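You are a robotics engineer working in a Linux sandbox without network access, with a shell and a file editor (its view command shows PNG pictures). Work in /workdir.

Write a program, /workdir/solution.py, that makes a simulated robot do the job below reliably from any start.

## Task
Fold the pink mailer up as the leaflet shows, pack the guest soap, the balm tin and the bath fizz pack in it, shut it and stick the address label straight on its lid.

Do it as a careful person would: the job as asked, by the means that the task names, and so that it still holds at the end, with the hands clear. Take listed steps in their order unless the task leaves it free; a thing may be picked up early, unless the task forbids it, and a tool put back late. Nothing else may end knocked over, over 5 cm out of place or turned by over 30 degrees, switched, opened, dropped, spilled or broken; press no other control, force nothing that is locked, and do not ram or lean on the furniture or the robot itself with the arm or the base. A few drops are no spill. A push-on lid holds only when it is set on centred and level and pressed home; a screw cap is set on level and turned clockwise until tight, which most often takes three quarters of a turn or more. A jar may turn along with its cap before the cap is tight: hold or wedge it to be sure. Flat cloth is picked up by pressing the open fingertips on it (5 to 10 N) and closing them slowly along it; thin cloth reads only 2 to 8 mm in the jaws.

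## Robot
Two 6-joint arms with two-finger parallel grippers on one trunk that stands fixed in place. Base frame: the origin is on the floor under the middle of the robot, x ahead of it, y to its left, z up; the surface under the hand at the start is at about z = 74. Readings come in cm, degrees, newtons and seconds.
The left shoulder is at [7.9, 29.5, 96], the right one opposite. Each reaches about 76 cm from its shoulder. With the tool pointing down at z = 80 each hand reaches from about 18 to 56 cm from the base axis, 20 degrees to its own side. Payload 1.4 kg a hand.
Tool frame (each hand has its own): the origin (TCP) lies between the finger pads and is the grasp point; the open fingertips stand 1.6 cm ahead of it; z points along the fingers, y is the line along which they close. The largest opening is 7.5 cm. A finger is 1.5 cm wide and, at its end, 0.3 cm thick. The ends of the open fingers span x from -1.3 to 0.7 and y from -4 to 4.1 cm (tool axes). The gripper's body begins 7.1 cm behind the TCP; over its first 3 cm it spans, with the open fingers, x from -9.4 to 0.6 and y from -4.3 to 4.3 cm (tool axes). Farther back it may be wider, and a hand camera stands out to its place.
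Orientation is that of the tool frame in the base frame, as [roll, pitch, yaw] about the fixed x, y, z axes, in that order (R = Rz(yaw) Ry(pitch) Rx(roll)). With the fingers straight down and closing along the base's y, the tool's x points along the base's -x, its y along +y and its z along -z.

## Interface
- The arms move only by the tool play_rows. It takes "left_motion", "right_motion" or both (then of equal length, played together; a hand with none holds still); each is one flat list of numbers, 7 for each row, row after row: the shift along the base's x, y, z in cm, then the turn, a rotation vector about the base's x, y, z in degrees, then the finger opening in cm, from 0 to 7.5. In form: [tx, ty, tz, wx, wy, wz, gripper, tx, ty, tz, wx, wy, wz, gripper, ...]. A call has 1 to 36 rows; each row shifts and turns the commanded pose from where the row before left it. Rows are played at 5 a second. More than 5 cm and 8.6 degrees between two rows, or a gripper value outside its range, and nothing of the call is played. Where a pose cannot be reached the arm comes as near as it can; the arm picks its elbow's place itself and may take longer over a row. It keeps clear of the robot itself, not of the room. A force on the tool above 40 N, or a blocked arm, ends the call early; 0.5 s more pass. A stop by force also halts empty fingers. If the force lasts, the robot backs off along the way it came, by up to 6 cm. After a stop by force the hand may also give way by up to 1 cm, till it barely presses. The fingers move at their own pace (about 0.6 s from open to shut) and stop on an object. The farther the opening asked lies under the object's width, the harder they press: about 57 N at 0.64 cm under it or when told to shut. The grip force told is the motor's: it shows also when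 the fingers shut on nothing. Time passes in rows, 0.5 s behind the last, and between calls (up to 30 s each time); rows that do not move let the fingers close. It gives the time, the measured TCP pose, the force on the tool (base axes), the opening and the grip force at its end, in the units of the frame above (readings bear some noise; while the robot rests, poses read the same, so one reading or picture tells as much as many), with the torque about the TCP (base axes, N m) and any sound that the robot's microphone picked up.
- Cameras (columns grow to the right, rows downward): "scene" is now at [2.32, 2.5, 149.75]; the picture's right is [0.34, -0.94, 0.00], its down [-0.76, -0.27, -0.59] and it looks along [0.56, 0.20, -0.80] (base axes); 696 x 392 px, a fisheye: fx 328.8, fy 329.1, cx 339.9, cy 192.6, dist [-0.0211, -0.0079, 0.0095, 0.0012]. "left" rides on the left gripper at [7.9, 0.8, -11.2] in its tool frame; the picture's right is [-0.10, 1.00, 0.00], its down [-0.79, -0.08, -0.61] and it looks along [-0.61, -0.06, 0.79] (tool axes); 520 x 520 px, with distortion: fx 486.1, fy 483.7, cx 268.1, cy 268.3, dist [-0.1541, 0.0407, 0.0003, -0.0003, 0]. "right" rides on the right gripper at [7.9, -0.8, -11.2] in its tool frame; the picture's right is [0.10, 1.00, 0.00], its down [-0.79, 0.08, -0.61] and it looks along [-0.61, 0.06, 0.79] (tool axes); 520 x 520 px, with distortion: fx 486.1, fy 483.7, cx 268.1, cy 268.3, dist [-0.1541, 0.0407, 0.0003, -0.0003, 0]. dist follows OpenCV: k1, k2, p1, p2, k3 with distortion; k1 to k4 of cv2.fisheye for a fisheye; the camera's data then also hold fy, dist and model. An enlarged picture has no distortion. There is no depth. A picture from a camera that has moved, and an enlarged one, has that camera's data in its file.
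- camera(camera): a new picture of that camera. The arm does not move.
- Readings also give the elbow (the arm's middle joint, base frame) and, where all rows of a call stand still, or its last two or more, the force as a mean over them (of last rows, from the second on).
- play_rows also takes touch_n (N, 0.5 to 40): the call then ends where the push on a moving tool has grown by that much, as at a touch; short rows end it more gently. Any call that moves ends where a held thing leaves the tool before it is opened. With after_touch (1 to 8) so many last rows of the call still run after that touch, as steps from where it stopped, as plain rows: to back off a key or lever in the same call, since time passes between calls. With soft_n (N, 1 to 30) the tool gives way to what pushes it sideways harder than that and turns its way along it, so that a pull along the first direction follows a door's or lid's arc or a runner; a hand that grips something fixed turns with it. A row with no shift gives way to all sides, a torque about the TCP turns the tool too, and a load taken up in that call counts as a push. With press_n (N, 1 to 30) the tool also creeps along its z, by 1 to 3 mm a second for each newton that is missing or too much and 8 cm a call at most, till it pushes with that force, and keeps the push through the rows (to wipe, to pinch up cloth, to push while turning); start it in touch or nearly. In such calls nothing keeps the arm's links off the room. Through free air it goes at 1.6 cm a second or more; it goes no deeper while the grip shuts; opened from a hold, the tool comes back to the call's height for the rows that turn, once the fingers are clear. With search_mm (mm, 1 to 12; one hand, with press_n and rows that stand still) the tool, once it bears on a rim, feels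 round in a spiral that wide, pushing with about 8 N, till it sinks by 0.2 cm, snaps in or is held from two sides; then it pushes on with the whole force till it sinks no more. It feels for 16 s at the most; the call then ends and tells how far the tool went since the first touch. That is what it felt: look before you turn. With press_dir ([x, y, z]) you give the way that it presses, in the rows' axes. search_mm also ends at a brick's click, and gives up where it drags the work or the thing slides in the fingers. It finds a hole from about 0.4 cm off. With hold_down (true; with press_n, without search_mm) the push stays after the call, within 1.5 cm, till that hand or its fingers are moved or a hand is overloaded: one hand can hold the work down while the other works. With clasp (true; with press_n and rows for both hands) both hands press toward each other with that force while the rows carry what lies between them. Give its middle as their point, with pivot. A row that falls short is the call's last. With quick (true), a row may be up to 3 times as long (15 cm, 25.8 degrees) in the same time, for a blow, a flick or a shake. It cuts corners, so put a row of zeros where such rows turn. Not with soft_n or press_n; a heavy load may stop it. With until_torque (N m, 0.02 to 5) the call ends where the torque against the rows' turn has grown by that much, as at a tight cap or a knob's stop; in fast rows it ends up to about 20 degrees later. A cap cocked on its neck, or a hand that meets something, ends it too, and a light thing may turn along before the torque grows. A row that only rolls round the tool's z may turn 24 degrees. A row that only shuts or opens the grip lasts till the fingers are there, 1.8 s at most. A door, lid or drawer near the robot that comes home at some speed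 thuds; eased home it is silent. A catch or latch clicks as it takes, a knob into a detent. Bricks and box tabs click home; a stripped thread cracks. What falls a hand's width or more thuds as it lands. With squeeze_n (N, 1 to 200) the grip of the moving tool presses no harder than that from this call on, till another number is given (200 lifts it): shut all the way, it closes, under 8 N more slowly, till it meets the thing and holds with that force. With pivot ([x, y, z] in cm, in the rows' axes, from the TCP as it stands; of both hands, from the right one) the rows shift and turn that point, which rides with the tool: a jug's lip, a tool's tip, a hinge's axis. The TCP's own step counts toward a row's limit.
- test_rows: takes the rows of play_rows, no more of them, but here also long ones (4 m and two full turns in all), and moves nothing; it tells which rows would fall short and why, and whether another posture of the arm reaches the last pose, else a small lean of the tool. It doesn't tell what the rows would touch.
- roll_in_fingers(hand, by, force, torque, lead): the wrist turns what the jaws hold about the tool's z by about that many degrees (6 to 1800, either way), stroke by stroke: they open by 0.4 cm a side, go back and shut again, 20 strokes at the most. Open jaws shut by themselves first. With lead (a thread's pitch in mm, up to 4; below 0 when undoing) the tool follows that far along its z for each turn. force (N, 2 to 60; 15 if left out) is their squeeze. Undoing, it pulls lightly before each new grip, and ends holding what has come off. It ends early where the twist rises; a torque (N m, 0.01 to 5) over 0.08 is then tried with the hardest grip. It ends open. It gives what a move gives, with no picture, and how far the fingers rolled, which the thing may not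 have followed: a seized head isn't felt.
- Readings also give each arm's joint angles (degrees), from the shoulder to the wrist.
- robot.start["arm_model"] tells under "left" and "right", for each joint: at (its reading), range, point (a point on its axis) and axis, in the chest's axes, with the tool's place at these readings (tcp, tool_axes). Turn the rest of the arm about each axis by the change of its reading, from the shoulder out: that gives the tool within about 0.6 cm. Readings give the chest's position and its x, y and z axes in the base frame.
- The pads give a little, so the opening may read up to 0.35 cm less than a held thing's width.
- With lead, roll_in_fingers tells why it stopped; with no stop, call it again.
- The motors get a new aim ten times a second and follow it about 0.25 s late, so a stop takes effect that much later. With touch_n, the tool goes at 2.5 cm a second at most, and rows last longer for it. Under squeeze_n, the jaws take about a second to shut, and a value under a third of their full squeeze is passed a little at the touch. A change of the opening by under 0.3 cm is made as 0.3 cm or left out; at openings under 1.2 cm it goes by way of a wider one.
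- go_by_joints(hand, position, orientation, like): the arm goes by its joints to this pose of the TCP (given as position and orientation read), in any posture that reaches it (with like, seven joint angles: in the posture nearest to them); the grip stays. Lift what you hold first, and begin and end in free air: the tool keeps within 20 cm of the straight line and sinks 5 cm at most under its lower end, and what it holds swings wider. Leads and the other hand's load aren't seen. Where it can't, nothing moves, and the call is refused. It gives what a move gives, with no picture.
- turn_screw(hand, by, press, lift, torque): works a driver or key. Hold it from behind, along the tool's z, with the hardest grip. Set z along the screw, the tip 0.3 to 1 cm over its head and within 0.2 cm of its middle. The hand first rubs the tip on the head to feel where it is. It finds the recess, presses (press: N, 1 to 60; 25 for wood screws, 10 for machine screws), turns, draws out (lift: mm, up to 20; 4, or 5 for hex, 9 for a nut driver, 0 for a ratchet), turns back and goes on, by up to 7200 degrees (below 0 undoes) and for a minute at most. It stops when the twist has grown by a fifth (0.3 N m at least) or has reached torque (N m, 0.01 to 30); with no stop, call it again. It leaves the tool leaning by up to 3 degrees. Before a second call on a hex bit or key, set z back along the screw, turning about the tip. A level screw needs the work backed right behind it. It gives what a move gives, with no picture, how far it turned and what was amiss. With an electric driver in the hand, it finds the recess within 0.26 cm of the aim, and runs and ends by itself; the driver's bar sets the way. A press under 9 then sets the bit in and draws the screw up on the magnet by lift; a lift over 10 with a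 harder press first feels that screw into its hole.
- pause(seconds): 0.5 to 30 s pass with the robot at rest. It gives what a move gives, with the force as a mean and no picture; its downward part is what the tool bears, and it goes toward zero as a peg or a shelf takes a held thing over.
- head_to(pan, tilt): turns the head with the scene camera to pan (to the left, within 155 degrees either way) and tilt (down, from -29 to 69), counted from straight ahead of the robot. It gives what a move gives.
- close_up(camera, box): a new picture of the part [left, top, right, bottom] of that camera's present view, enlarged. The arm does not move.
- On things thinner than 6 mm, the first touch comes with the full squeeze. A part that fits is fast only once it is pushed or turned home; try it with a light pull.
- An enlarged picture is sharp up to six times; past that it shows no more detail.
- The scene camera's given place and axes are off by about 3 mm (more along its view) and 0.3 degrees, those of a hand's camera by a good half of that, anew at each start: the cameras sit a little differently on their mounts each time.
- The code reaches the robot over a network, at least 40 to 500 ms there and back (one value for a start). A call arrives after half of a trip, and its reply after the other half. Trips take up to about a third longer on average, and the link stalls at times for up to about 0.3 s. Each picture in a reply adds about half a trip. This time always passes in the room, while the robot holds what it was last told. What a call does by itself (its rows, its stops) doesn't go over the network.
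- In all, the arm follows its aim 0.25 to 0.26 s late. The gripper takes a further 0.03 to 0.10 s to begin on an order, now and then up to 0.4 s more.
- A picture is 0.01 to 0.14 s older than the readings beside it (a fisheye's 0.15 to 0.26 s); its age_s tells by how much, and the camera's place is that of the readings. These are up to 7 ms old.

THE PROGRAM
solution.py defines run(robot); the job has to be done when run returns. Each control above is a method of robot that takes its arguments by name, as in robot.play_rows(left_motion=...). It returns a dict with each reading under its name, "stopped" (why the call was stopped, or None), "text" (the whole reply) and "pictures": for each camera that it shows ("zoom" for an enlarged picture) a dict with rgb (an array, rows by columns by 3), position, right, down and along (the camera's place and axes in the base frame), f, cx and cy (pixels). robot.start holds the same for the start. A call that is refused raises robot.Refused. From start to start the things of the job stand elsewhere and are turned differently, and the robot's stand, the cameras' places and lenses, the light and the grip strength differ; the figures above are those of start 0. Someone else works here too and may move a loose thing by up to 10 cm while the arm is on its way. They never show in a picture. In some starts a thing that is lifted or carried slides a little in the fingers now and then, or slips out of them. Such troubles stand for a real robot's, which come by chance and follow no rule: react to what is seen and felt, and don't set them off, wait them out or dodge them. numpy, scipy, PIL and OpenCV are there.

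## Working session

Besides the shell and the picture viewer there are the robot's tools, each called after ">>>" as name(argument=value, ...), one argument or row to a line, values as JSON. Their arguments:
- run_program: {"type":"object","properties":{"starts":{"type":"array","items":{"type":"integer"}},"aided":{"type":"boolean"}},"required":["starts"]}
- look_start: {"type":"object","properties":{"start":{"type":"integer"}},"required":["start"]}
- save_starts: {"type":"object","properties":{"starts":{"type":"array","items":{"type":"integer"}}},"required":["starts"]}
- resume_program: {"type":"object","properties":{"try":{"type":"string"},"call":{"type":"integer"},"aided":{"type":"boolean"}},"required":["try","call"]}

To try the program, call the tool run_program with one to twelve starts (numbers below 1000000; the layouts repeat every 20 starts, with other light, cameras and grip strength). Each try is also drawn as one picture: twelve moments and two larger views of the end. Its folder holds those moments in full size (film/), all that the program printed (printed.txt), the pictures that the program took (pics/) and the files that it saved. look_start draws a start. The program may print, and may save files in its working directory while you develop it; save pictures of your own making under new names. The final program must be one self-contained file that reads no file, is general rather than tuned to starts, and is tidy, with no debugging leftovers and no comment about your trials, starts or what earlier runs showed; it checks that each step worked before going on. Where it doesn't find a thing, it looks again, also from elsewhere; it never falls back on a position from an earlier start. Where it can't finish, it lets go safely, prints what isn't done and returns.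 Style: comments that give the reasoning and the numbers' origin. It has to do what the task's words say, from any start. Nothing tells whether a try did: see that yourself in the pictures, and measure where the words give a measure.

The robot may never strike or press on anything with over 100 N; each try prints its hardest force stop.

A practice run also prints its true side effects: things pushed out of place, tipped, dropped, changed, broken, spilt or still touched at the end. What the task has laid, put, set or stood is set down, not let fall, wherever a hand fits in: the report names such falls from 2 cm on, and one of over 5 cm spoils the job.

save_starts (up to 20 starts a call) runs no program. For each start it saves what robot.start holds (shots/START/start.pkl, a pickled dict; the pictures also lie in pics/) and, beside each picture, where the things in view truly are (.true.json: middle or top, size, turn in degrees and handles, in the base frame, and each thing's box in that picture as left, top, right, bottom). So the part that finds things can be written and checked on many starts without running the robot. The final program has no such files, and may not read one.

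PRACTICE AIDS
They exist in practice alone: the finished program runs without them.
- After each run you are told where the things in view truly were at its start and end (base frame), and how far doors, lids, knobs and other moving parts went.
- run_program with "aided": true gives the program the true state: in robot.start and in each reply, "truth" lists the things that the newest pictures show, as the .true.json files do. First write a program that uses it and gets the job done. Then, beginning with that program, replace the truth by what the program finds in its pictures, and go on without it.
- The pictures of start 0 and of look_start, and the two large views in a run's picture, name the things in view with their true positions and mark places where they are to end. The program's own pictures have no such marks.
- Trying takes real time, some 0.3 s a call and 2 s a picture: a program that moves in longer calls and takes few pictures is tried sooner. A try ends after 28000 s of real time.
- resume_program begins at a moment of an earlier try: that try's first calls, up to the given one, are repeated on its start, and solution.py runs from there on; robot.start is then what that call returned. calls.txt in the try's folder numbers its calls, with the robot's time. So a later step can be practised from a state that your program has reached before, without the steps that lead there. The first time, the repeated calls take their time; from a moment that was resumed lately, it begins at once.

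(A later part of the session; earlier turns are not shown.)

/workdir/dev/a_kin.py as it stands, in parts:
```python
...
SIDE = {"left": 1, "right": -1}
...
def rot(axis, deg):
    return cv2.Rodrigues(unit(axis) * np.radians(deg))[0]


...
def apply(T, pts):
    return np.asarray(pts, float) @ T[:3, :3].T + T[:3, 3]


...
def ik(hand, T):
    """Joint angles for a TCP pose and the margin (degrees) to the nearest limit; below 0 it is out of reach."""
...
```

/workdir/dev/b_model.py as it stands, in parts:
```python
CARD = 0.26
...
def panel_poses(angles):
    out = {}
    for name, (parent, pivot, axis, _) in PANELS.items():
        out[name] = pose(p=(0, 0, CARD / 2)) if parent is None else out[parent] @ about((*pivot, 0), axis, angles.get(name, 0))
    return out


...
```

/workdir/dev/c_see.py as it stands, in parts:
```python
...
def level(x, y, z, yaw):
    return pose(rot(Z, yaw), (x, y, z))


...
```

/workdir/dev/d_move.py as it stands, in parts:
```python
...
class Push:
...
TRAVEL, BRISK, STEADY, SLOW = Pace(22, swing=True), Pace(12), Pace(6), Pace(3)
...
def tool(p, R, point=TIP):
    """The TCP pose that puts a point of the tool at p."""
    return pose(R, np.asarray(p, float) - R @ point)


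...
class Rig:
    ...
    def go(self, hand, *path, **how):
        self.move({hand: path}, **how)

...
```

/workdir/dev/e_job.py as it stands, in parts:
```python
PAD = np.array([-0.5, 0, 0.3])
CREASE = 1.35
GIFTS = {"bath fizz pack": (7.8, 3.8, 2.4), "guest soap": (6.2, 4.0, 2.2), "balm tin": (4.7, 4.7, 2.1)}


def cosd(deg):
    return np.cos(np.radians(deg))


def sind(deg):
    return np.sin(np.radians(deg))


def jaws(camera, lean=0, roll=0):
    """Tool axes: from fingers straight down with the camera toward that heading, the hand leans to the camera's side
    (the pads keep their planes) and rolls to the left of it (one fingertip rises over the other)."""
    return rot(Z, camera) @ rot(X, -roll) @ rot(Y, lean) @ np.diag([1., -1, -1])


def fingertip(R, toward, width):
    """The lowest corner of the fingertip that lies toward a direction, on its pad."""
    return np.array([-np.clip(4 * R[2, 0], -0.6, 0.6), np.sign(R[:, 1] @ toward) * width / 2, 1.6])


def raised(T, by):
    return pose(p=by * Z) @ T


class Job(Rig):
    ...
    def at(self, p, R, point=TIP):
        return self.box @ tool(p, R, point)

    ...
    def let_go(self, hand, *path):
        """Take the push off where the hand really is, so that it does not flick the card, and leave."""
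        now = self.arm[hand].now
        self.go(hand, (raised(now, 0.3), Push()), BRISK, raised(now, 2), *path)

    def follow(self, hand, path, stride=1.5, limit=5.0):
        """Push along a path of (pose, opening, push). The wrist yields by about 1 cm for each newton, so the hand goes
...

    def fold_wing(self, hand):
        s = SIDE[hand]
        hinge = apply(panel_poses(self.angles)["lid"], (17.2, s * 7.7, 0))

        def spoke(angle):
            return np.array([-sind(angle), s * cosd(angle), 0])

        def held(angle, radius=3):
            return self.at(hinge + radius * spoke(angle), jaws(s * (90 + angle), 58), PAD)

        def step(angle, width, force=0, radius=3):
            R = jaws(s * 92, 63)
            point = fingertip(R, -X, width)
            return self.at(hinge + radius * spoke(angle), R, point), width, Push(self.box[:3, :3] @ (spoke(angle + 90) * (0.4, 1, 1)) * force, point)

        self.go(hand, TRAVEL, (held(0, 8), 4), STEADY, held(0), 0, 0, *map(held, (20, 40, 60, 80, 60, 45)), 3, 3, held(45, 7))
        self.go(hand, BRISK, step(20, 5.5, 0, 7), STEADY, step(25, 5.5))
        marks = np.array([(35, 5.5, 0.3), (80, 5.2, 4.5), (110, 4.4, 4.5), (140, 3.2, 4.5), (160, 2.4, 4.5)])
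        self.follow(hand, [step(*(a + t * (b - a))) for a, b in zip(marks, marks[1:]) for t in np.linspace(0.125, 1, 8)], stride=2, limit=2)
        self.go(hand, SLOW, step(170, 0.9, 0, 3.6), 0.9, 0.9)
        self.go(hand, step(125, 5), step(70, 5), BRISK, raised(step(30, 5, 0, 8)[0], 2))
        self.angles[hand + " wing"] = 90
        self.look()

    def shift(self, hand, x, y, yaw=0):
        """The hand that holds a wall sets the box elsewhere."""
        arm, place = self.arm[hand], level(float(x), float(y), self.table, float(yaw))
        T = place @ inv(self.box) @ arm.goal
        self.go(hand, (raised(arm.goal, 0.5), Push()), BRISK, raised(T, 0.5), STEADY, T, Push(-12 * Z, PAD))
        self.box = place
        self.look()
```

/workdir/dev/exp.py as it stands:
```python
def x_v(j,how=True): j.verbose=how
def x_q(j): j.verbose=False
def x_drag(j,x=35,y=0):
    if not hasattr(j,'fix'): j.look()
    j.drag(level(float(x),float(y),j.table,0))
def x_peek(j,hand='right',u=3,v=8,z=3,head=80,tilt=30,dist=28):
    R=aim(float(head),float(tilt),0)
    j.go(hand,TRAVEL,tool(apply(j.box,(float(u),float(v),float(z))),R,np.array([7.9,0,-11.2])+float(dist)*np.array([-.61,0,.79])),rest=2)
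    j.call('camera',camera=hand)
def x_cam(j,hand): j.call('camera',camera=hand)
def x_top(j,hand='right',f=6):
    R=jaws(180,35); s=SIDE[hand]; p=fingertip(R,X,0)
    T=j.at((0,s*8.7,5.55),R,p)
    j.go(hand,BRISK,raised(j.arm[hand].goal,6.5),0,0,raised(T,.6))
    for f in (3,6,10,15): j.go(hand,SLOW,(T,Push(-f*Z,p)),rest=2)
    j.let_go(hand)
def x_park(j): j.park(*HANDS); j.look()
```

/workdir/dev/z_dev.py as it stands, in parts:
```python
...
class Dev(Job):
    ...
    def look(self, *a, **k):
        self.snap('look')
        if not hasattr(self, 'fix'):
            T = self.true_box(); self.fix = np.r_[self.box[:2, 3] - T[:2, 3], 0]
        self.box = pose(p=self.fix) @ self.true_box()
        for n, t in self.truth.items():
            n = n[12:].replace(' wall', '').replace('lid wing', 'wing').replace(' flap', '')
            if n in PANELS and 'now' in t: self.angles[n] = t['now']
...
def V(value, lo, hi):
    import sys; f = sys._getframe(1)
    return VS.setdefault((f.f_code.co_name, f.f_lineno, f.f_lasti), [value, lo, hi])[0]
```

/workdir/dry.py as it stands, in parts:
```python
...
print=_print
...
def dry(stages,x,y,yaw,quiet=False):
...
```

>>> resume_program(
  try="077_start11",
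  call=206,
  aided=true,
)

```text
start 11: the program ran to its end; ended at 505 s after 19 calls; force stops 0; side effects: gift box right side is still touched; gift box right inner is still touched; picture: runs/078_start11/film.png
truly, at the start (base frame, cm): pink mailer middle [33.3, 1.5, 74.1], turned -95.0 degrees; guest soap middle [45.3, 34.4, 75.9], turned -127.0 degrees; pink mailer inside top [33.7, 1.5, 74.3], turned -95.0 degrees; balm tin middle [51.6, 29.7, 75.8], turned -127.0 degrees; bath fizz pack middle [57.8, 25.0, 76.0], turned -127.0 degrees; address label middle [50.7, -42.9, 81.5], turned -78.0 degrees; pink mailer right outer wall middle [32.3, -9.9, 74.1], turned to -0.0 degrees (shut 90.0, open 0.0); pink mailer right wall top middle [32.1, -12.9, 74.1], turned to 0.0 degrees (shut 90.0, open 0.0); pink mailer right inner wall middle [31.8, -15.8, 74.1], turned to 0.0 degrees (shut 90.0, open 0.0); pink mailer right front ear middle [24.2, -8.7, 74.1], turned to -0.0 degrees (shut 90.0, open 0.0); pink mailer right back ear middle [40.5, -10.1, 74.1], turned to 0.0 degrees (shut 90.0, open 0.0); pink mailer front wall middle [25.1, 2.3, 74.1], turned to -0.0 degrees (shut 90.0, open 0.0); pink mailer back wall middle [41.6, 0.8, 74.1], turned to -0.0 degrees (shut 90.0, open 0.0); pink mailer right lid wing middle [49.0, -9.5, 74.1], turned to 0.0 degrees (shut 90.0, open 0.0); pink mailer lid middle [49.7, 0.1, 74.1], turned to -0.0 degrees (shut 90.0, open 0.0); pink mailer left outer wall middle [34.3, 13.0, 74.1], turned to -0.0 degrees (shut 90.0, open 0.0)
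truly, at the end (base frame, cm): pink mailer middle [40.1, -3.1, 74.1], turned -91.0 degrees; guest soap middle [41.9, -8.5, 75.4], turned -174.0 degrees; pink mailer inside top [40.5, -3.1, 74.3], turned -91.0 degrees; balm tin middle [37.5, -3.1, 75.3], turned -122.0 degrees; bath fizz pack middle [40.9, 2.0, 75.5], turned 175.0 degrees; address label middle [50.7, -42.9, 81.5], turned -78.0 degrees; pink mailer right front ear middle [36.8, -11.6, 76.7], turned to 89.6 degrees (shut 90.0, open 0.0); pink mailer right inner wall middle [40.0, -11.3, 76.9], turned to 97.3 degrees (shut 90.0, open 0.0); pink mailer right outer wall middle [40.0, -12.0, 76.8], turned to 90.0 degrees (shut 90.0, open 0.0); pink mailer right wall top middle [40.0, -11.6, 79.5], turned to 83.2 degrees (shut 90.0, open 0.0); pink mailer left lid wing middle [44.1, 4.6, 85.1], turned to 88.5 degrees (shut 90.0, open 0.0); pink mailer front wall middle [34.4, -3.1, 76.8], turned to 89.4 degrees (shut 90.0, open 0.0); pink mailer right lid wing middle [45.8, -12.8, 85.1], turned to 0.0 degrees (shut 90.0, open 0.0); pink mailer back wall middle [45.8, -3.2, 76.8], turned to 89.3 degrees (shut 90.0, open 0.0); pink mailer left wall top middle [40.2, 5.4, 79.5], turned to 80.6 degrees (shut 90.0, open 0.0); pink mailer lid middle [45.9, -3.2, 84.9], turned to -0.8 degrees (shut 90.0, open 0.0)
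truly, parts that move: pink mailer right outer wall turns from 90 (shut) to 0 (open) degrees: -0 at the start, -0 to 90.3 on the way, 90 at the end; pink mailer right wall top turns from 90 (shut) to 0 (open) degrees: 0 at the start, 0 to 83.2 on the way, 83.2 at the end; pink mailer right inner wall turns from 90 (shut) to 0 (open) degrees: 0 at the start, 0 to 97.3 on the way, 97.3 at the end; pink mailer right front ear turns from 90 (shut) to 0 (open) degrees: -0 at the start, -0 to 89.7 on the way, 89.6 at the end; pink mailer right back ear turns from 90 (shut) to 0 (open) degrees: 0 at the start, 0 to 89.6 on the way, 89.6 at the end; pink mailer front wall turns from 90 (shut) to 0 (open) degrees: -0 at the start, -0 to 89.4 on the way, 89.4 at the end; pink mailer back wall turns from 90 (shut) to 0 (open) degrees: -0 at the start, -0 to 89.8 on the way, 89.3 at the end; pink mailer right lid wing turns from 90 (shut) to 0 (open) degrees: 0 at the start, 0 to 0 on the way, 0 at the end
```

```bash
cd /workdir && ./L 10 5 300 30 '[BF]|[LR]([BF]e|[iot])'
```

```text
runs/078_start11
== x_v_own done: call 206 t 477.8
208 l[ 5.7 9.8 10.6] e[ 4.2 -2.3 0. ] r[ 0 0 -45] f[ 0.8 -3.3 -5.4] w0.2/55 box[ 0.4 -0.4 0.1] 0/0
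210 l[ 1.4 12.1 10.4] e[-0.1 0. -0.2] r[0 0 0] f[-0.5 0.5 0.2] w3.0/0 box[ 0.6 -0.4 0.1] -1/0 Lw=36
212 l[ 4.5 10.6 11.7] e[-0. 0.2 0. ] r[0 0 0] f[ 0. -0.8 -0.2] w5.5/0 box[ 0.6 -0.4 0.1] -1/0 Lw=38
214 l[ 3.9 10.3 11.2] e[ 0.1 0.3 -0.4] r[0 0 0] f[-0.3 -1.6 -0.4] w5.5/0 box[ 0.6 -0.4 0.1] -1/0 Lw=46 Lid=4
216 l[ 2.3 7.5 11.6] e[-0.6 -0.7 -0.1] r[ 0 1 -1] f[-0.2 -1.3 1.8] w5.2/0 box[ 0.6 -0.4 0.2] -1/0 Lw=104
218 l[ 3.2 5.3 11.9] e[-0.4 -0.4 0.3] r[-1 -1 -1] f[ 1. -1.2 0.4] w3.5/0 box[ 0.6 -0.4 0.2] -1/0 Lw=137 Lid=-3
220 l[ 4.9 4.9 11.9] e[0.1 0. 0.3] r[ 0 -1 0] f[ 0.9 -1.2 -0.5] w2.4/0 box[ 0.6 -0.4 0.1] -1/0 Lw=158 Lid=-5
222 l[ 5.6 4.6 12. ] e[0.4 0.5 0.3] r[-1 0 0] f[ 0.8 -3.6 -3. ] w0.9/3 box[ 0.6 -0.4 0.1] -1/0 Lw=172
224 l[ 1.8 14.7 13.4] e[-0.1 0.1 -0.3] r[0 0 0] f[-0.3 -0.3 -0.4] w5.0/0 box[ 0.6 -0.4 0.1] -1/0 Lw=88
225 snap look 281 box[ 0.6 -0.4 0.1] -1/0 Lw=88
== fold_wing_left done: call 225 t 504.4
```

View /workdir/pics/m.png

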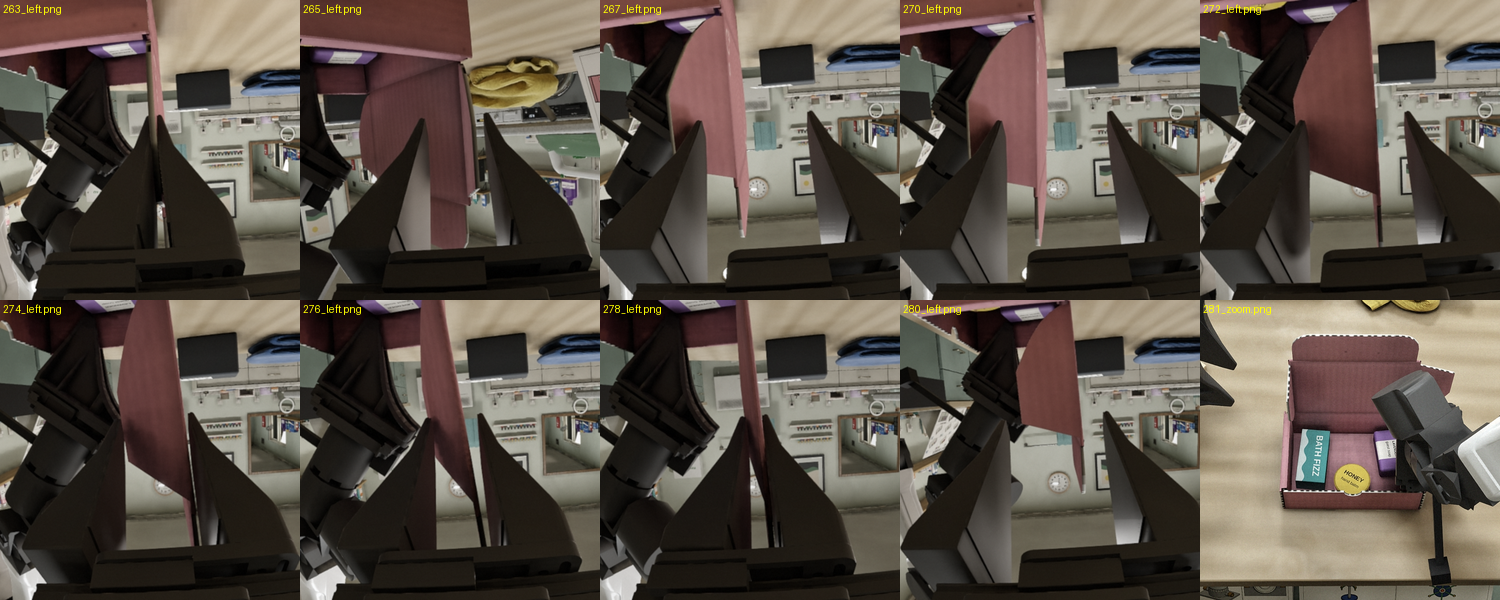

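```bash
cd /workdir && python3 - <<'E'
s=open('dev/e_job.py').read()
a=s.index("    def fold_wing"); b=s.index("    def shift")
s=s[:a]+'''    def double_over(self, hand, spot, out, R, force, press=0):
        """Fold a flap of the upright lid flat against it. A push would bend the lid instead, so the crease is begun by
        a twist; then one fingertip takes the flap on round while the other finger comes behind the lid."""
        hinge, axis = apply(panel_poses(self.angles)["lid"], spot), np.cross(out, -X)

        def spoke(angle):
            return rot(axis, angle) @ out

        def held(angle, radius=3.2):
            return self.at(hinge + radius * spoke(angle), rot(axis, angle) @ R, PAD)

        def step(angle, width, share=0, radius=3.1):
            point = fingertip(R, -X, width)
            return self.at(hinge + radius * spoke(angle), R, point), width, Push(self.box[:3, :3] @ (spoke(angle + 90) * (0.4, 1, 1)) * share * force, point)

        self.go(hand, TRAVEL, (held(0, 8), 4), STEADY, held(0), 0, 0, Push(-press * Z, PAD), *map(held, (20, 40, 60, 82, 60)), (held(45), Push()), 3, 3, held(45, 7.5))
        self.go(hand, BRISK, step(20, 5.5, 0, 7.5), STEADY, step(25, 5.5))
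        marks = np.array([(35, 5.5, 0.1), (80, 5.2, 1), (110, 4.4, 1), (140, 3.2, 1), (160, 2.4, 1)])
        self.follow(hand, [step(*(a + t * (b - a))) for a, b in zip(marks, marks[1:]) for t in np.linspace(0.125, 1, 8)], stride=2, limit=2)
        self.go(hand, SLOW, step(170, 0.8, 0, 3.4), 0, 0)
        return step

    def fold_wing(self, hand):
        s = SIDE[hand]
        step = self.double_over(hand, (17.2, s * 7.7, 0), s * Y, jaws(s * 90, 60), 4)
        self.go(hand, step(125, 5), step(70, 5), BRISK, raised(step(30, 5, 0, 8)[0], 2))
        self.angles[hand + " wing"] = 90
        self.look()

    def fold_tuck(self, hand="left"):
        self.double_over(hand, (21.96, 0, 0), Z, jaws(SIDE[hand] * 90, V(45, 20, 60)), 6, 5)
        self.angles["tuck"] = 175

    def close(self, hand="left"):
        upright = jaws(SIDE[hand] * 90, 45)

        def step(lid, lean, inset, width, force):
            R = rot(-Y, lean) @ upright
            point = fingertip(upright, X, width)
            return self.at(apply(panel_poses({"back": 90, "lid": lid})["lid"], (21.96 - inset, 0, -CARD / 2)), R, point), width, Push(-force * Z, point)

        self.go(hand, *(step(lid, lid, 3.3, 0, 5) for lid in np.linspace(0, 50, 6)))
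        self.go(hand, SLOW, step(53, 53, 2.9, 1.8, 4), step(56, 56, 2.1, 2.9, 3))
        self.go(hand, SLOW, step(63, 63, 2.1, 2.9, 3), step(70, 68, 2.1, 2.9, 3))
        self.go(hand, SLOW, step(72, 50, 2.1, 3.5, 3))
        self.go(hand, SLOW, step(75, 25, 2.1, 4, 3))
        self.go(hand, SLOW, step(90, 25, 2.1, 4, 4))
        self.go(hand, SLOW, step(90, 25, 2.1, 4, 10))
        self.go(hand, SLOW, step(90, 25, 2.1, 4, 16))
        self.let_go(hand, raised(self.arm[hand].now, 8))
        self.angles.update(lid=90, tuck=90)
        self.look()

'''+s[b:]
open('dev/e_job.py','w').write(s)
E
./B "leave:right hold_wall:left:-2:4.4:46 x_v fold_wing:right x_q leave:left x_park x_v:zoom fold_tuck close" 078_start11/ck_fold_wing_left.pkl
```

```text
   route left 2.2 0.2
   route right 2.7 0.4
   route left 2.0 0.5
   route left 2.2 0.5
(40.2, -1, 3) leave:right t=507 cmd trunk=3.0[9]@226 card=-0.8[2, 13]@226
   hold_wall:left:-2:4.4:46 t=514 hands=2.3[11, 11]@227 cmd trunk=-0.3[9]@228 card=-0.6[3, 7]@228
   x_v t=514 
   fold_wing:right t=541 card=-0.8[3, 16]@229 stuff=0.3[9, 0]@229
   x_q t=541 
   leave:left t=543 cmd trunk=2.7[9]@239 card=-1.2[3, 6]@239
   x_park t=549 
   x_v:zoom t=549 
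   fold_tuck t=575 card=-1.7[6, 4]@248 joint=7.6[3]@241
   close FAILED the left hand cannot reach [35.  -1.9 81.8] [-56.  45. 149. -89.   8.  72.]
resume at call 225
```

```bash
cd /workdir && cat >> dev/exp.py <<'E'
def x_set(j,x,y,yaw=0): j.box=level(float(x),float(y),74,float(yaw))
E
for p in 43:-4 46:-4 43:2 46:2 43:0:-15 43:0:15; do echo $p; python3 dry.py "leave:right x_park x_set:$p fold_tuck close" 078_start11/ck_fold_wing_left.pkl | tail -2; done
```

```text
43:-4
   fold_tuck t=538 card=-1.7[6, 4]@235
   close t=559 cmd trunk=0.3[12]@238 trunk=1.4[12]@238 card=-1.1[2, 3]@236 joint=6.1[3]@238
46:-4
   x_set:46:-4 t=512 
   fold_tuck FAILED the left hand cannot reach [52.  -3.4 98.3] [-28.  63.  14.  78. -38.  53.]
43:2
   fold_tuck t=538 card=-1.7[6, 4]@235 joint=6.7[3]@228
   close FAILED the left hand cannot reach [38.3  2.7 81.8] [-45.  45. 152. -92.  -2.  75.]
46:2
   x_set:46:2 t=512 
   fold_tuck FAILED the left hand cannot reach [52.2  2.7 99. ] [-22.  59.  18.  82. -41.  60.]
43:0:-15
   x_set:43:0:-15 t=512 
   fold_tuck FAILED the left hand cannot reach [48.9 -1.  98.3] [-27.  63.  14.  92. -44.  74.]
43:0:15
   fold_tuck t=537 card=-1.6[6, 4]@235
   close t=557 cmd trunk=0.4[12]@238 trunk=1.0[12]@238 card=-0.8[2, 3]@236 joint=7.7[3]@238
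```

```bash
cd /workdir && python3 - <<'E'
s=open('dev/e_job.py').read()
s=s.replace('''            return self.at(hinge + radius * spoke(angle), rot(axis, angle) @ R, PAD)
''','''            return self.at(hinge + radius * spoke(angle), rot(axis, max(angle, 3 * radius)) @ R, PAD)
''').replace('''            return self.at(hinge + radius * spoke(angle), R, point), width, Push(self.box[:3, :3] @ (spoke''','''            return self.at(hinge + radius * spoke(angle), rot(axis, np.interp(angle, (25, 140), (15, 0))) @ R, point), width, Push(self.box[:3, :3] @ (spoke''')
s=s.replace("step(lid, lid, 3.3, 0, 5) for lid in np.linspace(0, 50, 6)","step(lid, lid, 3.3, 0, 5) for lid in np.linspace(0, 50, 6)").replace("step(63, 63, 2.1, 2.9, 3), step(70, 68, 2.1, 2.9, 3)","step(63, 59, 2.2, 2.9, 3), step(70, 62, 2.4, 2.9, 3)").replace("step(72, 50, 2.1","step(72, 45, 2.4").replace("25, 2.1, 4,","25, 2.4, 4,").replace("V(45, 20, 60)","45")
open('dev/e_job.py','w').write(s)
E
for p in 43:-4 46:-4 48:-4 44:-9 46:2 48:2; do echo $p; python3 dry.py "leave:right x_park x_set:$p fold_tuck close" 078_start11/ck_fold_wing_left.pkl | tail -2; done
./B "shift:right:45:-3 leave:right hold_wall:left:-2:4.4:46 x_v fold_wing:right x_q leave:left x_park x_v:zoom fold_tuck close" 078_start11/ck_fold_wing_left.pkl
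```

```text
43:-4
   fold_tuck t=539 card=-1.7[6, 4]@236
   close t=559 cmd trunk=2.2[12]@239 trunk=3.5[12]@239 card=-1.1[2, 3]@237
46:-4
   fold_tuck t=540 card=-1.7[6, 4]@236
   close t=560 cmd trunk=3.7[12]@239 card=-1.0[2, 3]@237
48:-4
   x_set:48:-4 t=512 
   fold_tuck FAILED the left hand cannot reach [54.1 -3.3 89.1] [-27.  66.  29.  61. -39.  54.]
44:-9
   fold_tuck t=536 card=-1.7[6, 4]@235
   close t=556 cmd trunk=2.7[12]@238 trunk=4.3[12]@238 card=-1.0[2, 3]@236
46:2
   fold_tuck t=538 card=-1.7[6, 4]@236
   close t=559 cmd trunk=3.7[12]@239 card=-1.0[2, 3]@237
48:2
   fold_tuck t=538 card=-1.7[6, 4]@236
   close t=559 card=-1.0[2, 3]@237
   route left 2.0 0.5
   route right 2.0 0.1
   route left 2.0 0.6
   route left 2.3 0.3
(40.2, -1, 3) shift:right:45:-3 t=507 cmd trunk=4.3[9]@226 card=-2.0[5, 16]@226
   leave:right t=510 card=-0.8[2, 13]@227
   hold_wall:left:-2:4.4:46 t=516 cmd trunk=4.4[9]@229 card=-0.5[2, 5]@229
   x_v t=516 
   fold_wing:right t=540 card=-0.8[3, 16]@230 stuff=0.3[9, 0]@230
   x_q t=540 
   leave:left t=542 card=-1.1[3, 6]@240
   x_park t=548 
   x_v:zoom t=548 
   fold_tuck t=575 card=-1.7[6, 4]@250
   close t=595 cmd trunk=3.2[12]@253 card=-1.0[2, 3]@251
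resume at call 225
```

>>> resume_program(
  try="078_start11",
  call=225,
  aided=true,
)

```text
start 11: the program ran to its end; ended at 607 s after 64 calls; force stops 0; side effects: none; picture: runs/079_start11/film.png
truly, at the start (base frame, cm): pink mailer middle [33.3, 1.5, 74.1], turned -95.0 degrees; guest soap middle [45.3, 34.4, 75.9], turned -127.0 degrees; pink mailer inside top [33.7, 1.5, 74.3], turned -95.0 degrees; balm tin middle [51.6, 29.7, 75.8], turned -127.0 degrees; bath fizz pack middle [57.8, 25.0, 76.0], turned -127.0 degrees; address label middle [50.7, -42.9, 81.5], turned -78.0 degrees; pink mailer right outer wall middle [32.3, -9.9, 74.1], turned to -0.0 degrees (shut 90.0, open 0.0); pink mailer right wall top middle [32.1, -12.9, 74.1], turned to 0.0 degrees (shut 90.0, open 0.0); pink mailer right inner wall middle [31.8, -15.8, 74.1], turned to 0.0 degrees (shut 90.0, open 0.0); pink mailer right front ear middle [24.2, -8.7, 74.1], turned to -0.0 degrees (shut 90.0, open 0.0); pink mailer right back ear middle [40.5, -10.1, 74.1], turned to 0.0 degrees (shut 90.0, open 0.0); pink mailer front wall middle [25.1, 2.3, 74.1], turned to -0.0 degrees (shut 90.0, open 0.0); pink mailer back wall middle [41.6, 0.8, 74.1], turned to -0.0 degrees (shut 90.0, open 0.0); pink mailer right lid wing middle [49.0, -9.5, 74.1], turned to 0.0 degrees (shut 90.0, open 0.0); pink mailer lid middle [49.7, 0.1, 74.1], turned to -0.0 degrees (shut 90.0, open 0.0); pink mailer left outer wall middle [34.3, 13.0, 74.1], turned to -0.0 degrees (shut 90.0, open 0.0)
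truly, at the end (base frame, cm): pink mailer middle [39.7, -3.8, 74.1], turned -81.0 degrees; balm tin middle [37.7, -4.2, 75.3], turned -112.0 degrees; bath fizz pack middle [40.4, 1.0, 75.5], turned -169.0 degrees; address label middle [50.7, -42.9, 81.5], turned -78.0 degrees; pink mailer lid middle [41.2, -3.5, 83.2], turned to 45.0 degrees (shut 90.0, open 0.0); pink mailer tuck flap middle [35.0, -4.6, 87.2], turned to 38.4 degrees (shut 90.0, open 0.0); pink mailer right lid wing middle [41.0, -11.0, 82.0], turned to 100.9 degrees (shut 90.0, open 0.0); pink mailer left lid wing middle [38.6, 3.9, 81.9], turned to 88.5 degrees (shut 90.0, open 0.0); pink mailer back wall middle [45.2, -2.9, 76.8], turned to 91.4 degrees (shut 90.0, open 0.0); pink mailer left wall top middle [38.3, 4.6, 79.5], turned to 81.3 degrees (shut 90.0, open 0.0); pink mailer right wall top middle [41.1, -12.2, 79.5], turned to 82.8 degrees (shut 90.0, open 0.0); pink mailer front wall middle [34.1, -4.7, 76.8], turned to 89.5 degrees (shut 90.0, open 0.0); pink mailer left inner wall middle [38.4, 4.2, 77.0], turned to 97.9 degrees (shut 90.0, open 0.0); pink mailer right inner wall middle [41.0, -11.8, 76.9], turned to 96.4 degrees (shut 90.0, open 0.0); pink mailer left outer wall middle [38.3, 4.9, 76.8], turned to 89.5 degrees (shut 90.0, open 0.0); pink mailer right outer wall middle [41.1, -12.5, 76.8], turned to 89.5 degrees (shut 90.0, open 0.0)
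truly, parts that move: pink mailer right outer wall turns from 90 (shut) to 0 (open) degrees: -0 at the start, -0 to 90.3 on the way, 89.5 at the end; pink mailer right wall top turns from 90 (shut) to 0 (open) degrees: 0 at the start, 0 to 83.2 on the way, 82.8 at the end; pink mailer right inner wall turns from 90 (shut) to 0 (open) degrees: 0 at the start, 0 to 97.4 on the way, 96.4 at the end; pink mailer right front ear turns from 90 (shut) to 0 (open) degrees: -0 at the start, -0 to 89.8 on the way, 89.5 at the end; pink mailer right back ear turns from 90 (shut) to 0 (open) degrees: 0 at the start, 0 to 0 on the way, 0 at the end; pink mailer front wall turns from 90 (shut) to 0 (open) degrees: -0 at the start, -0 to 89.5 on the way, 89.5 at the end; pink mailer back wall turns from 90 (shut) to 0 (open) degrees: -0 at the start, -0 to 91.5 on the way, 91.4 at the end; pink mailer right lid wing turns from 90 (shut) to 0 (open) degrees: 0 at the start, 0 to 172 on the way, 100.9 at the end
```

```bash
cd /workdir && ./L 18 6 260 48 '[BF]|[LR]([BF]e|[iot])'
```

```text
runs/079_start11
== leave_right done: call 230 t 510.2
   route left 2.0 0.4
232 l[-1.7 5.8 2.9] e[ 0.1 -0.2 0.2] r[ 0 -1 0] f[ 0.6 -0.1 -1.8] w0.9/55 box[ 1.2 -0.7 0.2] -1/0 Lw~88
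234 l[-2.2 8.4 4.2] e[-0.2 -0.1 -0.2] r[0 0 0] f[ 0.4 0.2 -12.1] w0.9/56
235 snap look 292 box[ 1.2 -0.7 0.2] -1/0 Lw~88
== hold_wall_left_-2_4.4_46 done: call 235 t 517.7
== x_v done: call 235 t 517.7
   route right 2.7 0.3
236 r[ 5. -9.4 11. ] e[3.8 2.9 0.4] r[ 0 -1 21] f[ 3. 3.1 -5.9] w0.2/55 box[ 0.5 -0.3 0.2] 1/0 Lw=88 Rw=25
237 r[ 1.3 -12.2 10.5] e[ 0.1 0.2 -0.1] r[0 0 0] f[-2.9 -2.2 2.9] w3.0/0 box[ 0.6 -0.3 0.2] 1/0 Lw=88 Rw=38
238 r[ 4.6 -10.5 11.8] e[0. 0. 0.1] r[0 0 0] f[ 0.1 -0. 0.1] w5.5/0 box[ 0.5 -0.3 0.2] 1/0 Lw=88 Rw=39
239 r[ 4.4 -10.2 11.8] e[ 0.6 -0.2 0.1] r[ 0 0 -1] f[-0.9 1. -0.7] w5.5/0 box[ 0.5 -0.3 0.2] 1/0 Lw=88 Rw=45
240 r[ 2.1 -7.1 12.2] e[-0.8 1.2 0.5] r[2 1 1] f[ 0.1 1.5 -0.3] w5.2/0 box[ 0.5 -0.2 0.3] 1/1 Lw=88 Rw=104
241 r[ 4. -4.8 12.3] e[0.3 0.7 0.6] r[ 2 -1 0] f[ 0.2 0.5 -0.7] w3.4/1 box[ 0.6 -0.2 0.2] 1/0 Lw=88 Lid=-5 Rw=142
242 r[ 4.8 -4.6 12.3] e[-0. 0.2 0.7] r[1 0 0] f[ 1. 1.2 -2.2] w2.4/0 box[ 0.6 -0.2 0.2] 1/0 Lw=88 Lid=-5 Rw=153
243 r[ 5.4 -4.5 12.3] e[ 0.1 -0.2 0.6] r[1 0 0] f[ 0.8 2.3 -3.4] w0.8/12 box[ 0.5 -0.2 0.2] 1/0 Lw=88 Rw=172
244 r[ 2.1 -14.5 13.6] e[ 0.2 0.2 -0. ] r[0 0 0] f[-0.2 -0.9 0.7] w5.0/0 box[ 0.5 -0.2 0.1] 1/0 Lw=88 Rw=101
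245 snap look 303 box[ 0.5 -0.2 0.1] 1/0 Lw=88 Rw=101
== fold_wing_right done: call 245 t 546.3
== x_q done: call 245 t 546.3
== leave_left done: call 246 t 549.2
248 snap look 307 box[ 0.4 -0.4 0.1] 0/0 Lw~88 Rw=101
== x_park done: call 248 t 554.6
== x_v_zoom done: call 248 t 554.6
   route left 2.3 0.3
250 l[ 9.7 11.7 24. ] e[ 8. 12.3 3.2] r[-1 31 20] f[ 1.8 -1.8 -0.2] w4.0/0 box[ 0.4 -0.4 0.1] 0/0 Lw=88 Rw=101
252 l[ 4.1 -0.7 18. ] e[ 2.5 -0.2 -2.8] r[ 0 -3 -1] f[ 8. -6. -8.] w0.2/55 box[ 0.8 -0.2 0.2] -1/0 Lw=88 Lid=3 Rw=101 tuck flap=44
254 l[ 1.9 -0.6 20.7] e[ 0.2 -0. -0.1] r[0 0 0] f[-2.5 2. 1.3] w3.0/0 box[ 0.8 -0.3 0.1] -1/0 Lw=88 Rw=101 tuck flap=39
256 l[ 4.7 -0. 19.9] e[-0.1 -0. 0.7] r[-1 -1 0] f[ 0.3 -0.5 -1.2] w5.5/0 box[ 0.8 -0.3 0.1] -1/0 Lw=88 Rw=101 tuck flap=39
258 l[ 4.1 -0. 19.1] e[ 0.1 -0. 0.3] r[ 0 -1 0] f[-0.7 0.2 -1.1] w5.5/0 box[ 0.8 -0.3 0.1] -1/0 Lw=88 Lid=3 Rw=101 tuck flap=40
260 l[ 2.3 0.4 15.8] e[-0.7 0.4 -1.2] r[1 2 0] f[-0.4 0.5 -4.3] w5.2/0 box[ 0.8 -0.3 0.1] -1/0 Lw=88 Lid=21 Rw=101 tuck flap=39
262 l[ 5.5 0.2 16.3] e[1.6 0.2 2.1] r[-2 -4 1] f[ 0.7 -1.9 -6.7] w3.4/0 box[ 0.8 -0.4 0.2] -1/0 Lw=88 Lid=4 Rw=101 tuck flap=39
264 l[ 5.8 0.2 16.3] e[1.8 0.2 2.3] r[-2 -4 1] f[ 1.3 -2.2 -8. ] w3.1/1 box[ 0.8 -0.4 0.2] -1/0 Lw=88 Lid=3 Rw=101 tuck flap=39
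266 l[ 6.9 0.8 13.1] e[ 2.2 0.8 -0.5] r[ 0 -3 1] f[ 1.1 -1.5 -4.5] w2.6/0 box[ 0.8 -0.4 0.1] -1/0 Lw=88 Lid=7 Rw=101 tuck flap=39
268 l[ 6.8 0.8 13.1] e[ 1.8 0.8 -0.4] r[ 0 -3 1] f[-0.1 -1. -2.2] w2.3/0
270 l[ 5.9 0.5 12.2] e[ 0.5 0.5 -0.9] r[ 1 -1 0] f[-1.2 -0.1 0.8] w0.0/38 box[ 0.8 -0.4 0.1] -1/0 Lw=88 Lid=10 Rw=101 tuck flap=39
== fold_tuck done: call 270 t 586.2
272 l[-1.2 1.3 7.9] e[-1. 1.3 -2.6] r[3 4 1] f[-0.7 -0. -2.1] w0.0/38 box[-1.3 0.2 0.1] 4/0 Lw=88 Lid=67 Rw=101 tuck flap=39
274 l[-1.5 0.9 9.9] e[ 0.2 0.9 -0.6] r[1 1 1] f[-2.2 0.4 -1.8] w2.9/0 box[-3. -0. 0.2] 5/0 Lw=88 Lid=74 Rw=101 tuck flap=38
276 l[-1.2 0.3 11.1] e[1.2 0.3 2.6] r[-2 -4 1] f[-1.2 -1.1 -5.5] w2.9/0 box[-3. -0. 0.1] 5/0 Lw=88 Lid=74 Rw=101 tuck flap=38
278 l[-1.4 -0.2 9.6] e[ 1.1 -0.2 1.4] r[-2 -3 1] f[-3.1 1.4 -3. ] w3.4/0 box[-4. -0.3 0.1] 9/0 Lw=88 Lid=74 Rw=102 tuck flap=38
280 l[-1.4 -0.2 8.9] e[ 1.3 -0.2 1.1] r[-1 -3 1] f[-2.1 0.7 -3.2] w3.9/0 box[-5.3 -0.2 0.1] 8/0 Lw=88 Lid=74 Rw=102 tuck flap=38
282 l[-1.1 -0.8 8.8] e[ 1.8 -0.8 3.2] r[-4 -5 1] f[ 5.7 -7.1 -13.2] w3.9/0 box[-5.3 -0.2 0.1] 8/0 Lw=88 Lid=74 Rw=103 tuck flap=38
284 l[-1.4 -0.7 8.4] e[ 1.6 -0.7 2.8] r[-4 -4 1] f[ 5.6 -6.7 -18.3] w3.9/0 box[-5.3 -0.2 0.1] 8/0 Lw=88 Lid=75 Rw=103 tuck flap=38
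286 l[-1.9 -0.5 7.5] e[ 1.1 -0.5 1.9] r[-3 -2 1] f[ 4.3 -5. -22. ] w3.9/0 box[-5.3 -0.2 0.1] 8/0 Lw=88 Lid=75 Rw=104 tuck flap=38
288 l[-3.2 -0.6 15.2] e[0.6 0.4 0.2] r[ 0 -1 1] f[ 0.4 -2.1 -1.9] w4.0/0 box[-5.7 -0.3 0.1] 8/0 Lw=88 Lid=45 Rw=101 tuck flap=38
289 snap look 349 box[-5.7 -0.3 0.1] 8/0 Lw=88 Lid=45 Rw=101 tuck flap=38
== close done: call 289 t 606.8
```

View /workdir/pics/m.png

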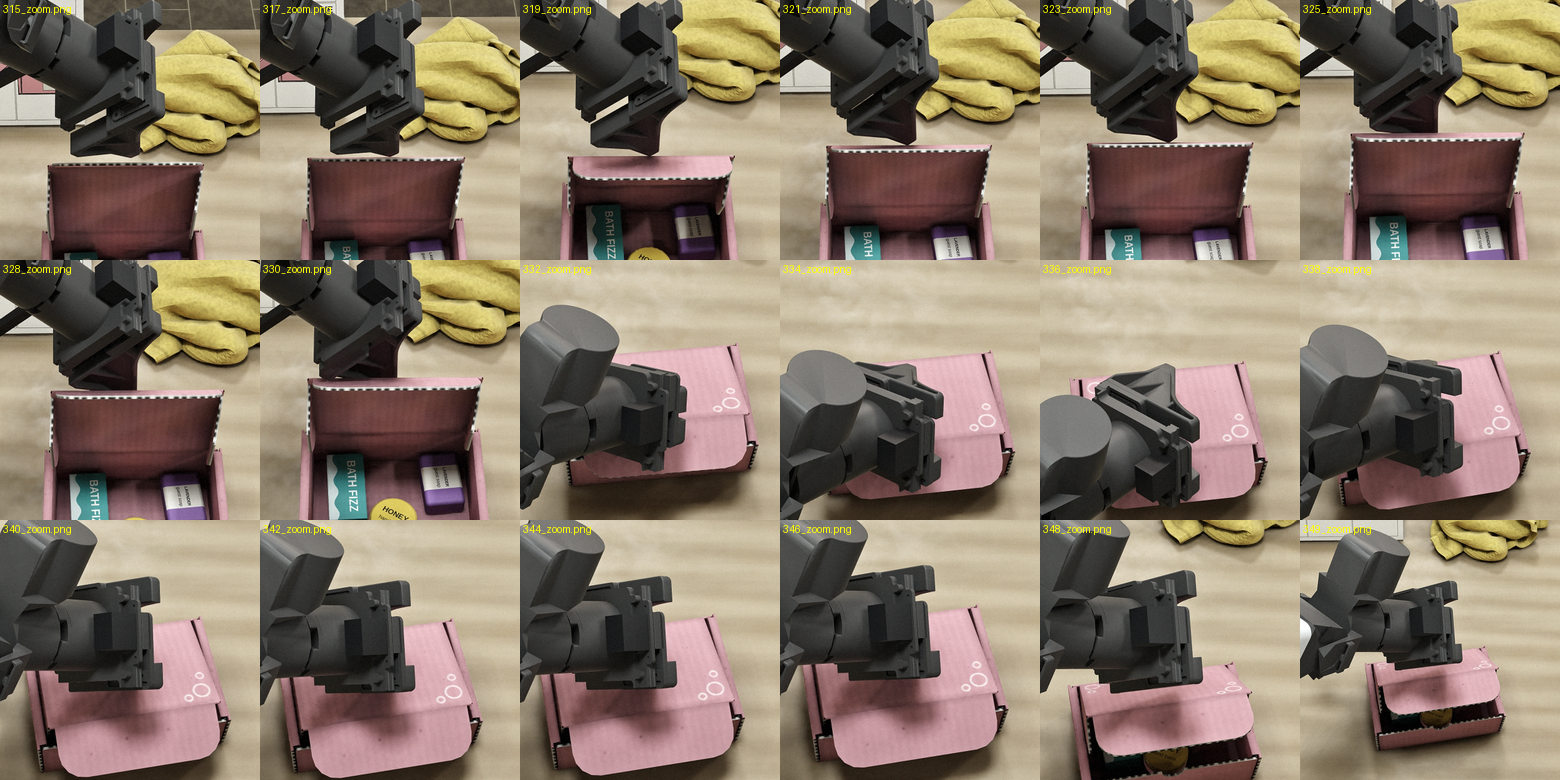

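```bash
cd /workdir && python3 - <<'E'
s=open('dev/e_job.py').read()
a=s.index("    def double_over"); b=s.index("    def close")
s=s[:a]+'''    def double_over(self, hand, spot, out, R, twist, force, reach):
        """Fold a flap of the upright lid flat against it. A push would bend the lid instead, so the crease is begun by
        a twist; then one fingertip takes the flap on round while the other finger comes behind the lid."""
        axis, rest, force = np.cross(out, -X), 0.54 * twist - 4, self.box[:3, :3] @ force

        def place(angle, radius):
            return apply(panel_poses(self.angles)["lid"], spot) + radius * rot(axis, angle) @ out

        def held(angle, radius=reach):
            return self.at(place(angle, radius), rot(axis, max(angle, 3 * radius)) @ R, PAD)

        def step(angle, width, share=0, radius=reach):
            point = fingertip(R, -X, width)
            return self.at(place(angle, radius), rot(axis, np.interp(angle, (25, 140), (15, 0))) @ R, point), width, Push(share * force, point)

        self.go(hand, TRAVEL, (held(0, 8), 4), STEADY, held(0), 0, 0, Push(force * (1, 0, 1), PAD), *map(held, np.linspace(20, twist, 6)),
                held(rest + 25), (held(rest), Push()), 3, 3, held(rest, 8), BRISK, step(rest - 15, 5.5, 0, 8))
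        self.look()
        self.go(hand, step(rest - 12, 5.5))
        self.follow(hand, [step(angle, np.interp(angle, (60, 110, 140, 160), (5.5, 4.6, 3.3, 2.4)), np.interp(angle, (rest, twist), (0.2, 1)))
                           for angle in np.arange(rest + 5, 160, 3)], stride=1.8, limit=2)
        self.go(hand, SLOW, step(170, 0.8), 0, 0)
        return step

    def fold_wing(self, hand):
        s = SIDE[hand]
        step = self.double_over(hand, (17.2, s * 7.7, 0), s * Y, jaws(s * 90, 58), 85, -4 * s * Y, 3.2)
        self.go(hand, step(125, 5), step(70, 5), BRISK, raised(step(30, 5, 0, 8)[0], 2))
        self.angles[hand + " wing"] = 90
        self.look()

    def fold_tuck(self, hand="left"):
        self.double_over(hand, (21.96, 0, 0), Z, jaws(SIDE[hand] * 90, PHI), 118, (1.5, 0, -5.5), 3.6)
        self.angles["tuck"] = 175

'''+s[b:].replace("jaws(SIDE[hand] * 90, 45)","jaws(SIDE[hand] * 90, PHI)")
s=s.replace("CREASE = 1.35\n","CREASE = 1.35\nPHI = 55\n")
open('dev/e_job.py','w').write(s)
E
cat >> dev/exp.py <<'E'
def x_g(j,k,v): globals()[k]=float(v)
E
for f in 45 55 62; do for p in 45:-3 45:-8; do echo $f $p; python3 dry.py "x_g:PHI:$f x_set:$p fold_tuck close" 079_start11/ck_x_park.pkl | tail -2; done; done
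```

```text
45 45:-3
   x_set:45:-3 t=555 
   fold_tuck FAILED the left hand cannot reach [47.6 -2.4 89.9] [-41.  54. 128. -98.  -4.  96.]
45 45:-8
   x_set:45:-8 t=555 
   fold_tuck FAILED the left hand cannot reach [47.6 -7.4 89.9] [-47.  56. 119. -91.   2.  96.]
55 45:-3
   x_set:45:-3 t=555 
   fold_tuck FAILED the left hand cannot reach [47.7 -2.5 89.9] [-37.  53. 129. -96. -19.  95.]
55 45:-8
   x_set:45:-8 t=555 
   fold_tuck FAILED the left hand cannot reach [47.7 -7.5 89.9] [-43.  55. 120. -90. -13.  96.]
62 45:-3
   x_set:45:-3 t=555 
   fold_tuck FAILED the left hand cannot reach [47.8 -2.5 90. ] [-33.  52. 128. -95. -29.  95.]
62 45:-8
   x_set:45:-8 t=555 
   fold_tuck FAILED the left hand cannot reach [47.8 -7.5 90. ] [-39.  54. 120. -89. -23.  96.]
```

```bash
cd /workdir && cat > /tmp/t.py <<'E'
import sys
sys.argv=['x']; exec(open('/workdir/dry.py').read().split("if __name__")[0])
for x,y,yaw in ((42,0,0),(45,-3,0),(45,-8,0),(48,0,0),(48,6,0),(42,-12,0),(45,-3,20),(45,-3,-20),(48,4,25)):
    B=level(x,y,74,yaw); s=''
    for phi in (30,45,55,65,72,80):
        ok=[a for a in range(-10,170,2) if ik('left',B@tool((5.5-3.6*sind(a),0,16.4+3.6*cosd(a)),rot(-Y,a)@jaws(90,phi),PAD))[1]>3]
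        s+=f' {phi}:{min(ok)}..{max(ok)}' if ok else ' -'
    print(x,y,yaw,s)
E
python3 /tmp/t.py
```

```text
42 0 0  30:-2..86 45:-10..82 55:-10..82 65:-10..82 72:-10..82 80:-10..84
45 -3 0  30:8..90 45:-2..88 55:-10..88 65:-10..88 72:-10..90 80:-10..94
45 -8 0  30:14..94 45:2..92 55:-6..92 65:-10..94 72:-10..96 80:-10..102
48 0 0  30:10..90 45:2..88 55:-4..88 65:-10..90 72:-10..92 80:-10..98
48 6 0  30:6..86 45:0..84 55:-6..86 65:-10..86 72:-10..88 80:-10..92
42 -12 0  30:14..96 45:2..94 55:-10..94 65:-10..94 72:-10..96 80:-10..104
45 -3 20  30:-2..92 45:-10..90 55:-10..88 65:-10..86 72:-10..84 80:-10..84
45 -3 -20  30:14..88 45:10..88 55:10..90 65:8..92 72:6..96 80:4..100
48 4 25  30:-4..90 45:-10..88 55:-10..86 65:-10..84 72:-10..82 80:-10..80
```

```bash
cd /workdir && python3 - <<'E'
s=open('dev/e_job.py').read()
a=s.index("    def double_over"); b=s.index("    def close")
s=s[:a]+'''    def double_over(self, hand, spot, out, upright, force):
        """Fold a flap of the upright lid flat against it. A push would bend the lid instead, so the crease is begun by
        a twist; then one fingertip takes the flap on round while the other finger comes behind the lid."""
        axis, force = np.cross(out, -X), self.box[:3, :3] @ force

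        def step(finger, angle, turn, width, share=0, radius=3.1):
            point = fingertip(upright, finger, width)
            tip = apply(panel_poses(self.angles)["lid"], spot) + radius * rot(axis, angle) @ out
            return self.at(tip, rot(axis, turn) @ upright, point), width, Push(share * force, point)

        self.go(hand, TRAVEL, step(X, -12, 24, 4, 0, 7.5), STEADY, step(X, -35, 10, 4, 0, 3.4), step(X, 0, 10, 0, 0, 2.8), 0, 0,
                *(step(X, angle, angle, 0, 0.7, 2.8) for angle in (15, 35, 55, 78)), step(X, 80, 78, 3, 0.8), 3, rest=0)
        self.follow(hand, [step(X, angle, 78, 3, 1) for angle in range(85, 126, 4)], limit=2)
        self.go(hand, step(X, 80, 75, 3, 0.2), step(X, 60, 65, 3, 0, 7), BRISK, step(-X, 40, 20, 5.5, 0, 7))
        self.look()
        self.go(hand, step(-X, 48, 12, 5.5))
        self.follow(hand, [step(-X, angle, np.interp(angle, (60, 140), (12, 0)), np.interp(angle, (60, 110, 160), (5.5, 4.6, 2.4)), np.interp(angle, (60, 115), (0.2, 1)))
                           for angle in range(65, 160, 3)], stride=1.8, limit=2)
        self.go(hand, SLOW, step(-X, 170, 0, 0.8), 0, 0)
        return step

    def fold_wing(self, hand):
        s = SIDE[hand]
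        step = self.double_over(hand, (17.2, s * 7.7, 0), s * Y, jaws(s * 90, 58), -4 * s * Y)
        self.go(hand, step(-X, 125, 0, 5), step(-X, 70, 0, 5), BRISK, raised(step(-X, 30, 0, 5, 0, 8)[0], 2))
        self.angles[hand + " wing"] = 90
        self.look()

    def fold_tuck(self, hand="left"):
        self.double_over(hand, (21.96, 0, 0), Z, jaws(SIDE[hand] * 90, PHI), (1.7, 0, -6))
        self.angles["tuck"] = 175

'''+s[b:]
s=s.replace("PHI = 55","PHI = 48")
open('dev/e_job.py','w').write(s)
E
./B "x_v:zoom fold_tuck close" 079_start11/ck_x_park.pkl
```

```text
   route left 2.3 0.3
(40.2, -1, 3) x_v:zoom t=555 
   fold_tuck t=581 card=-1.4[6, 4]@258
   close t=601 cmd trunk=3.2[12]@261 card=-1.1[2, 3]@259
resume at call 248
```

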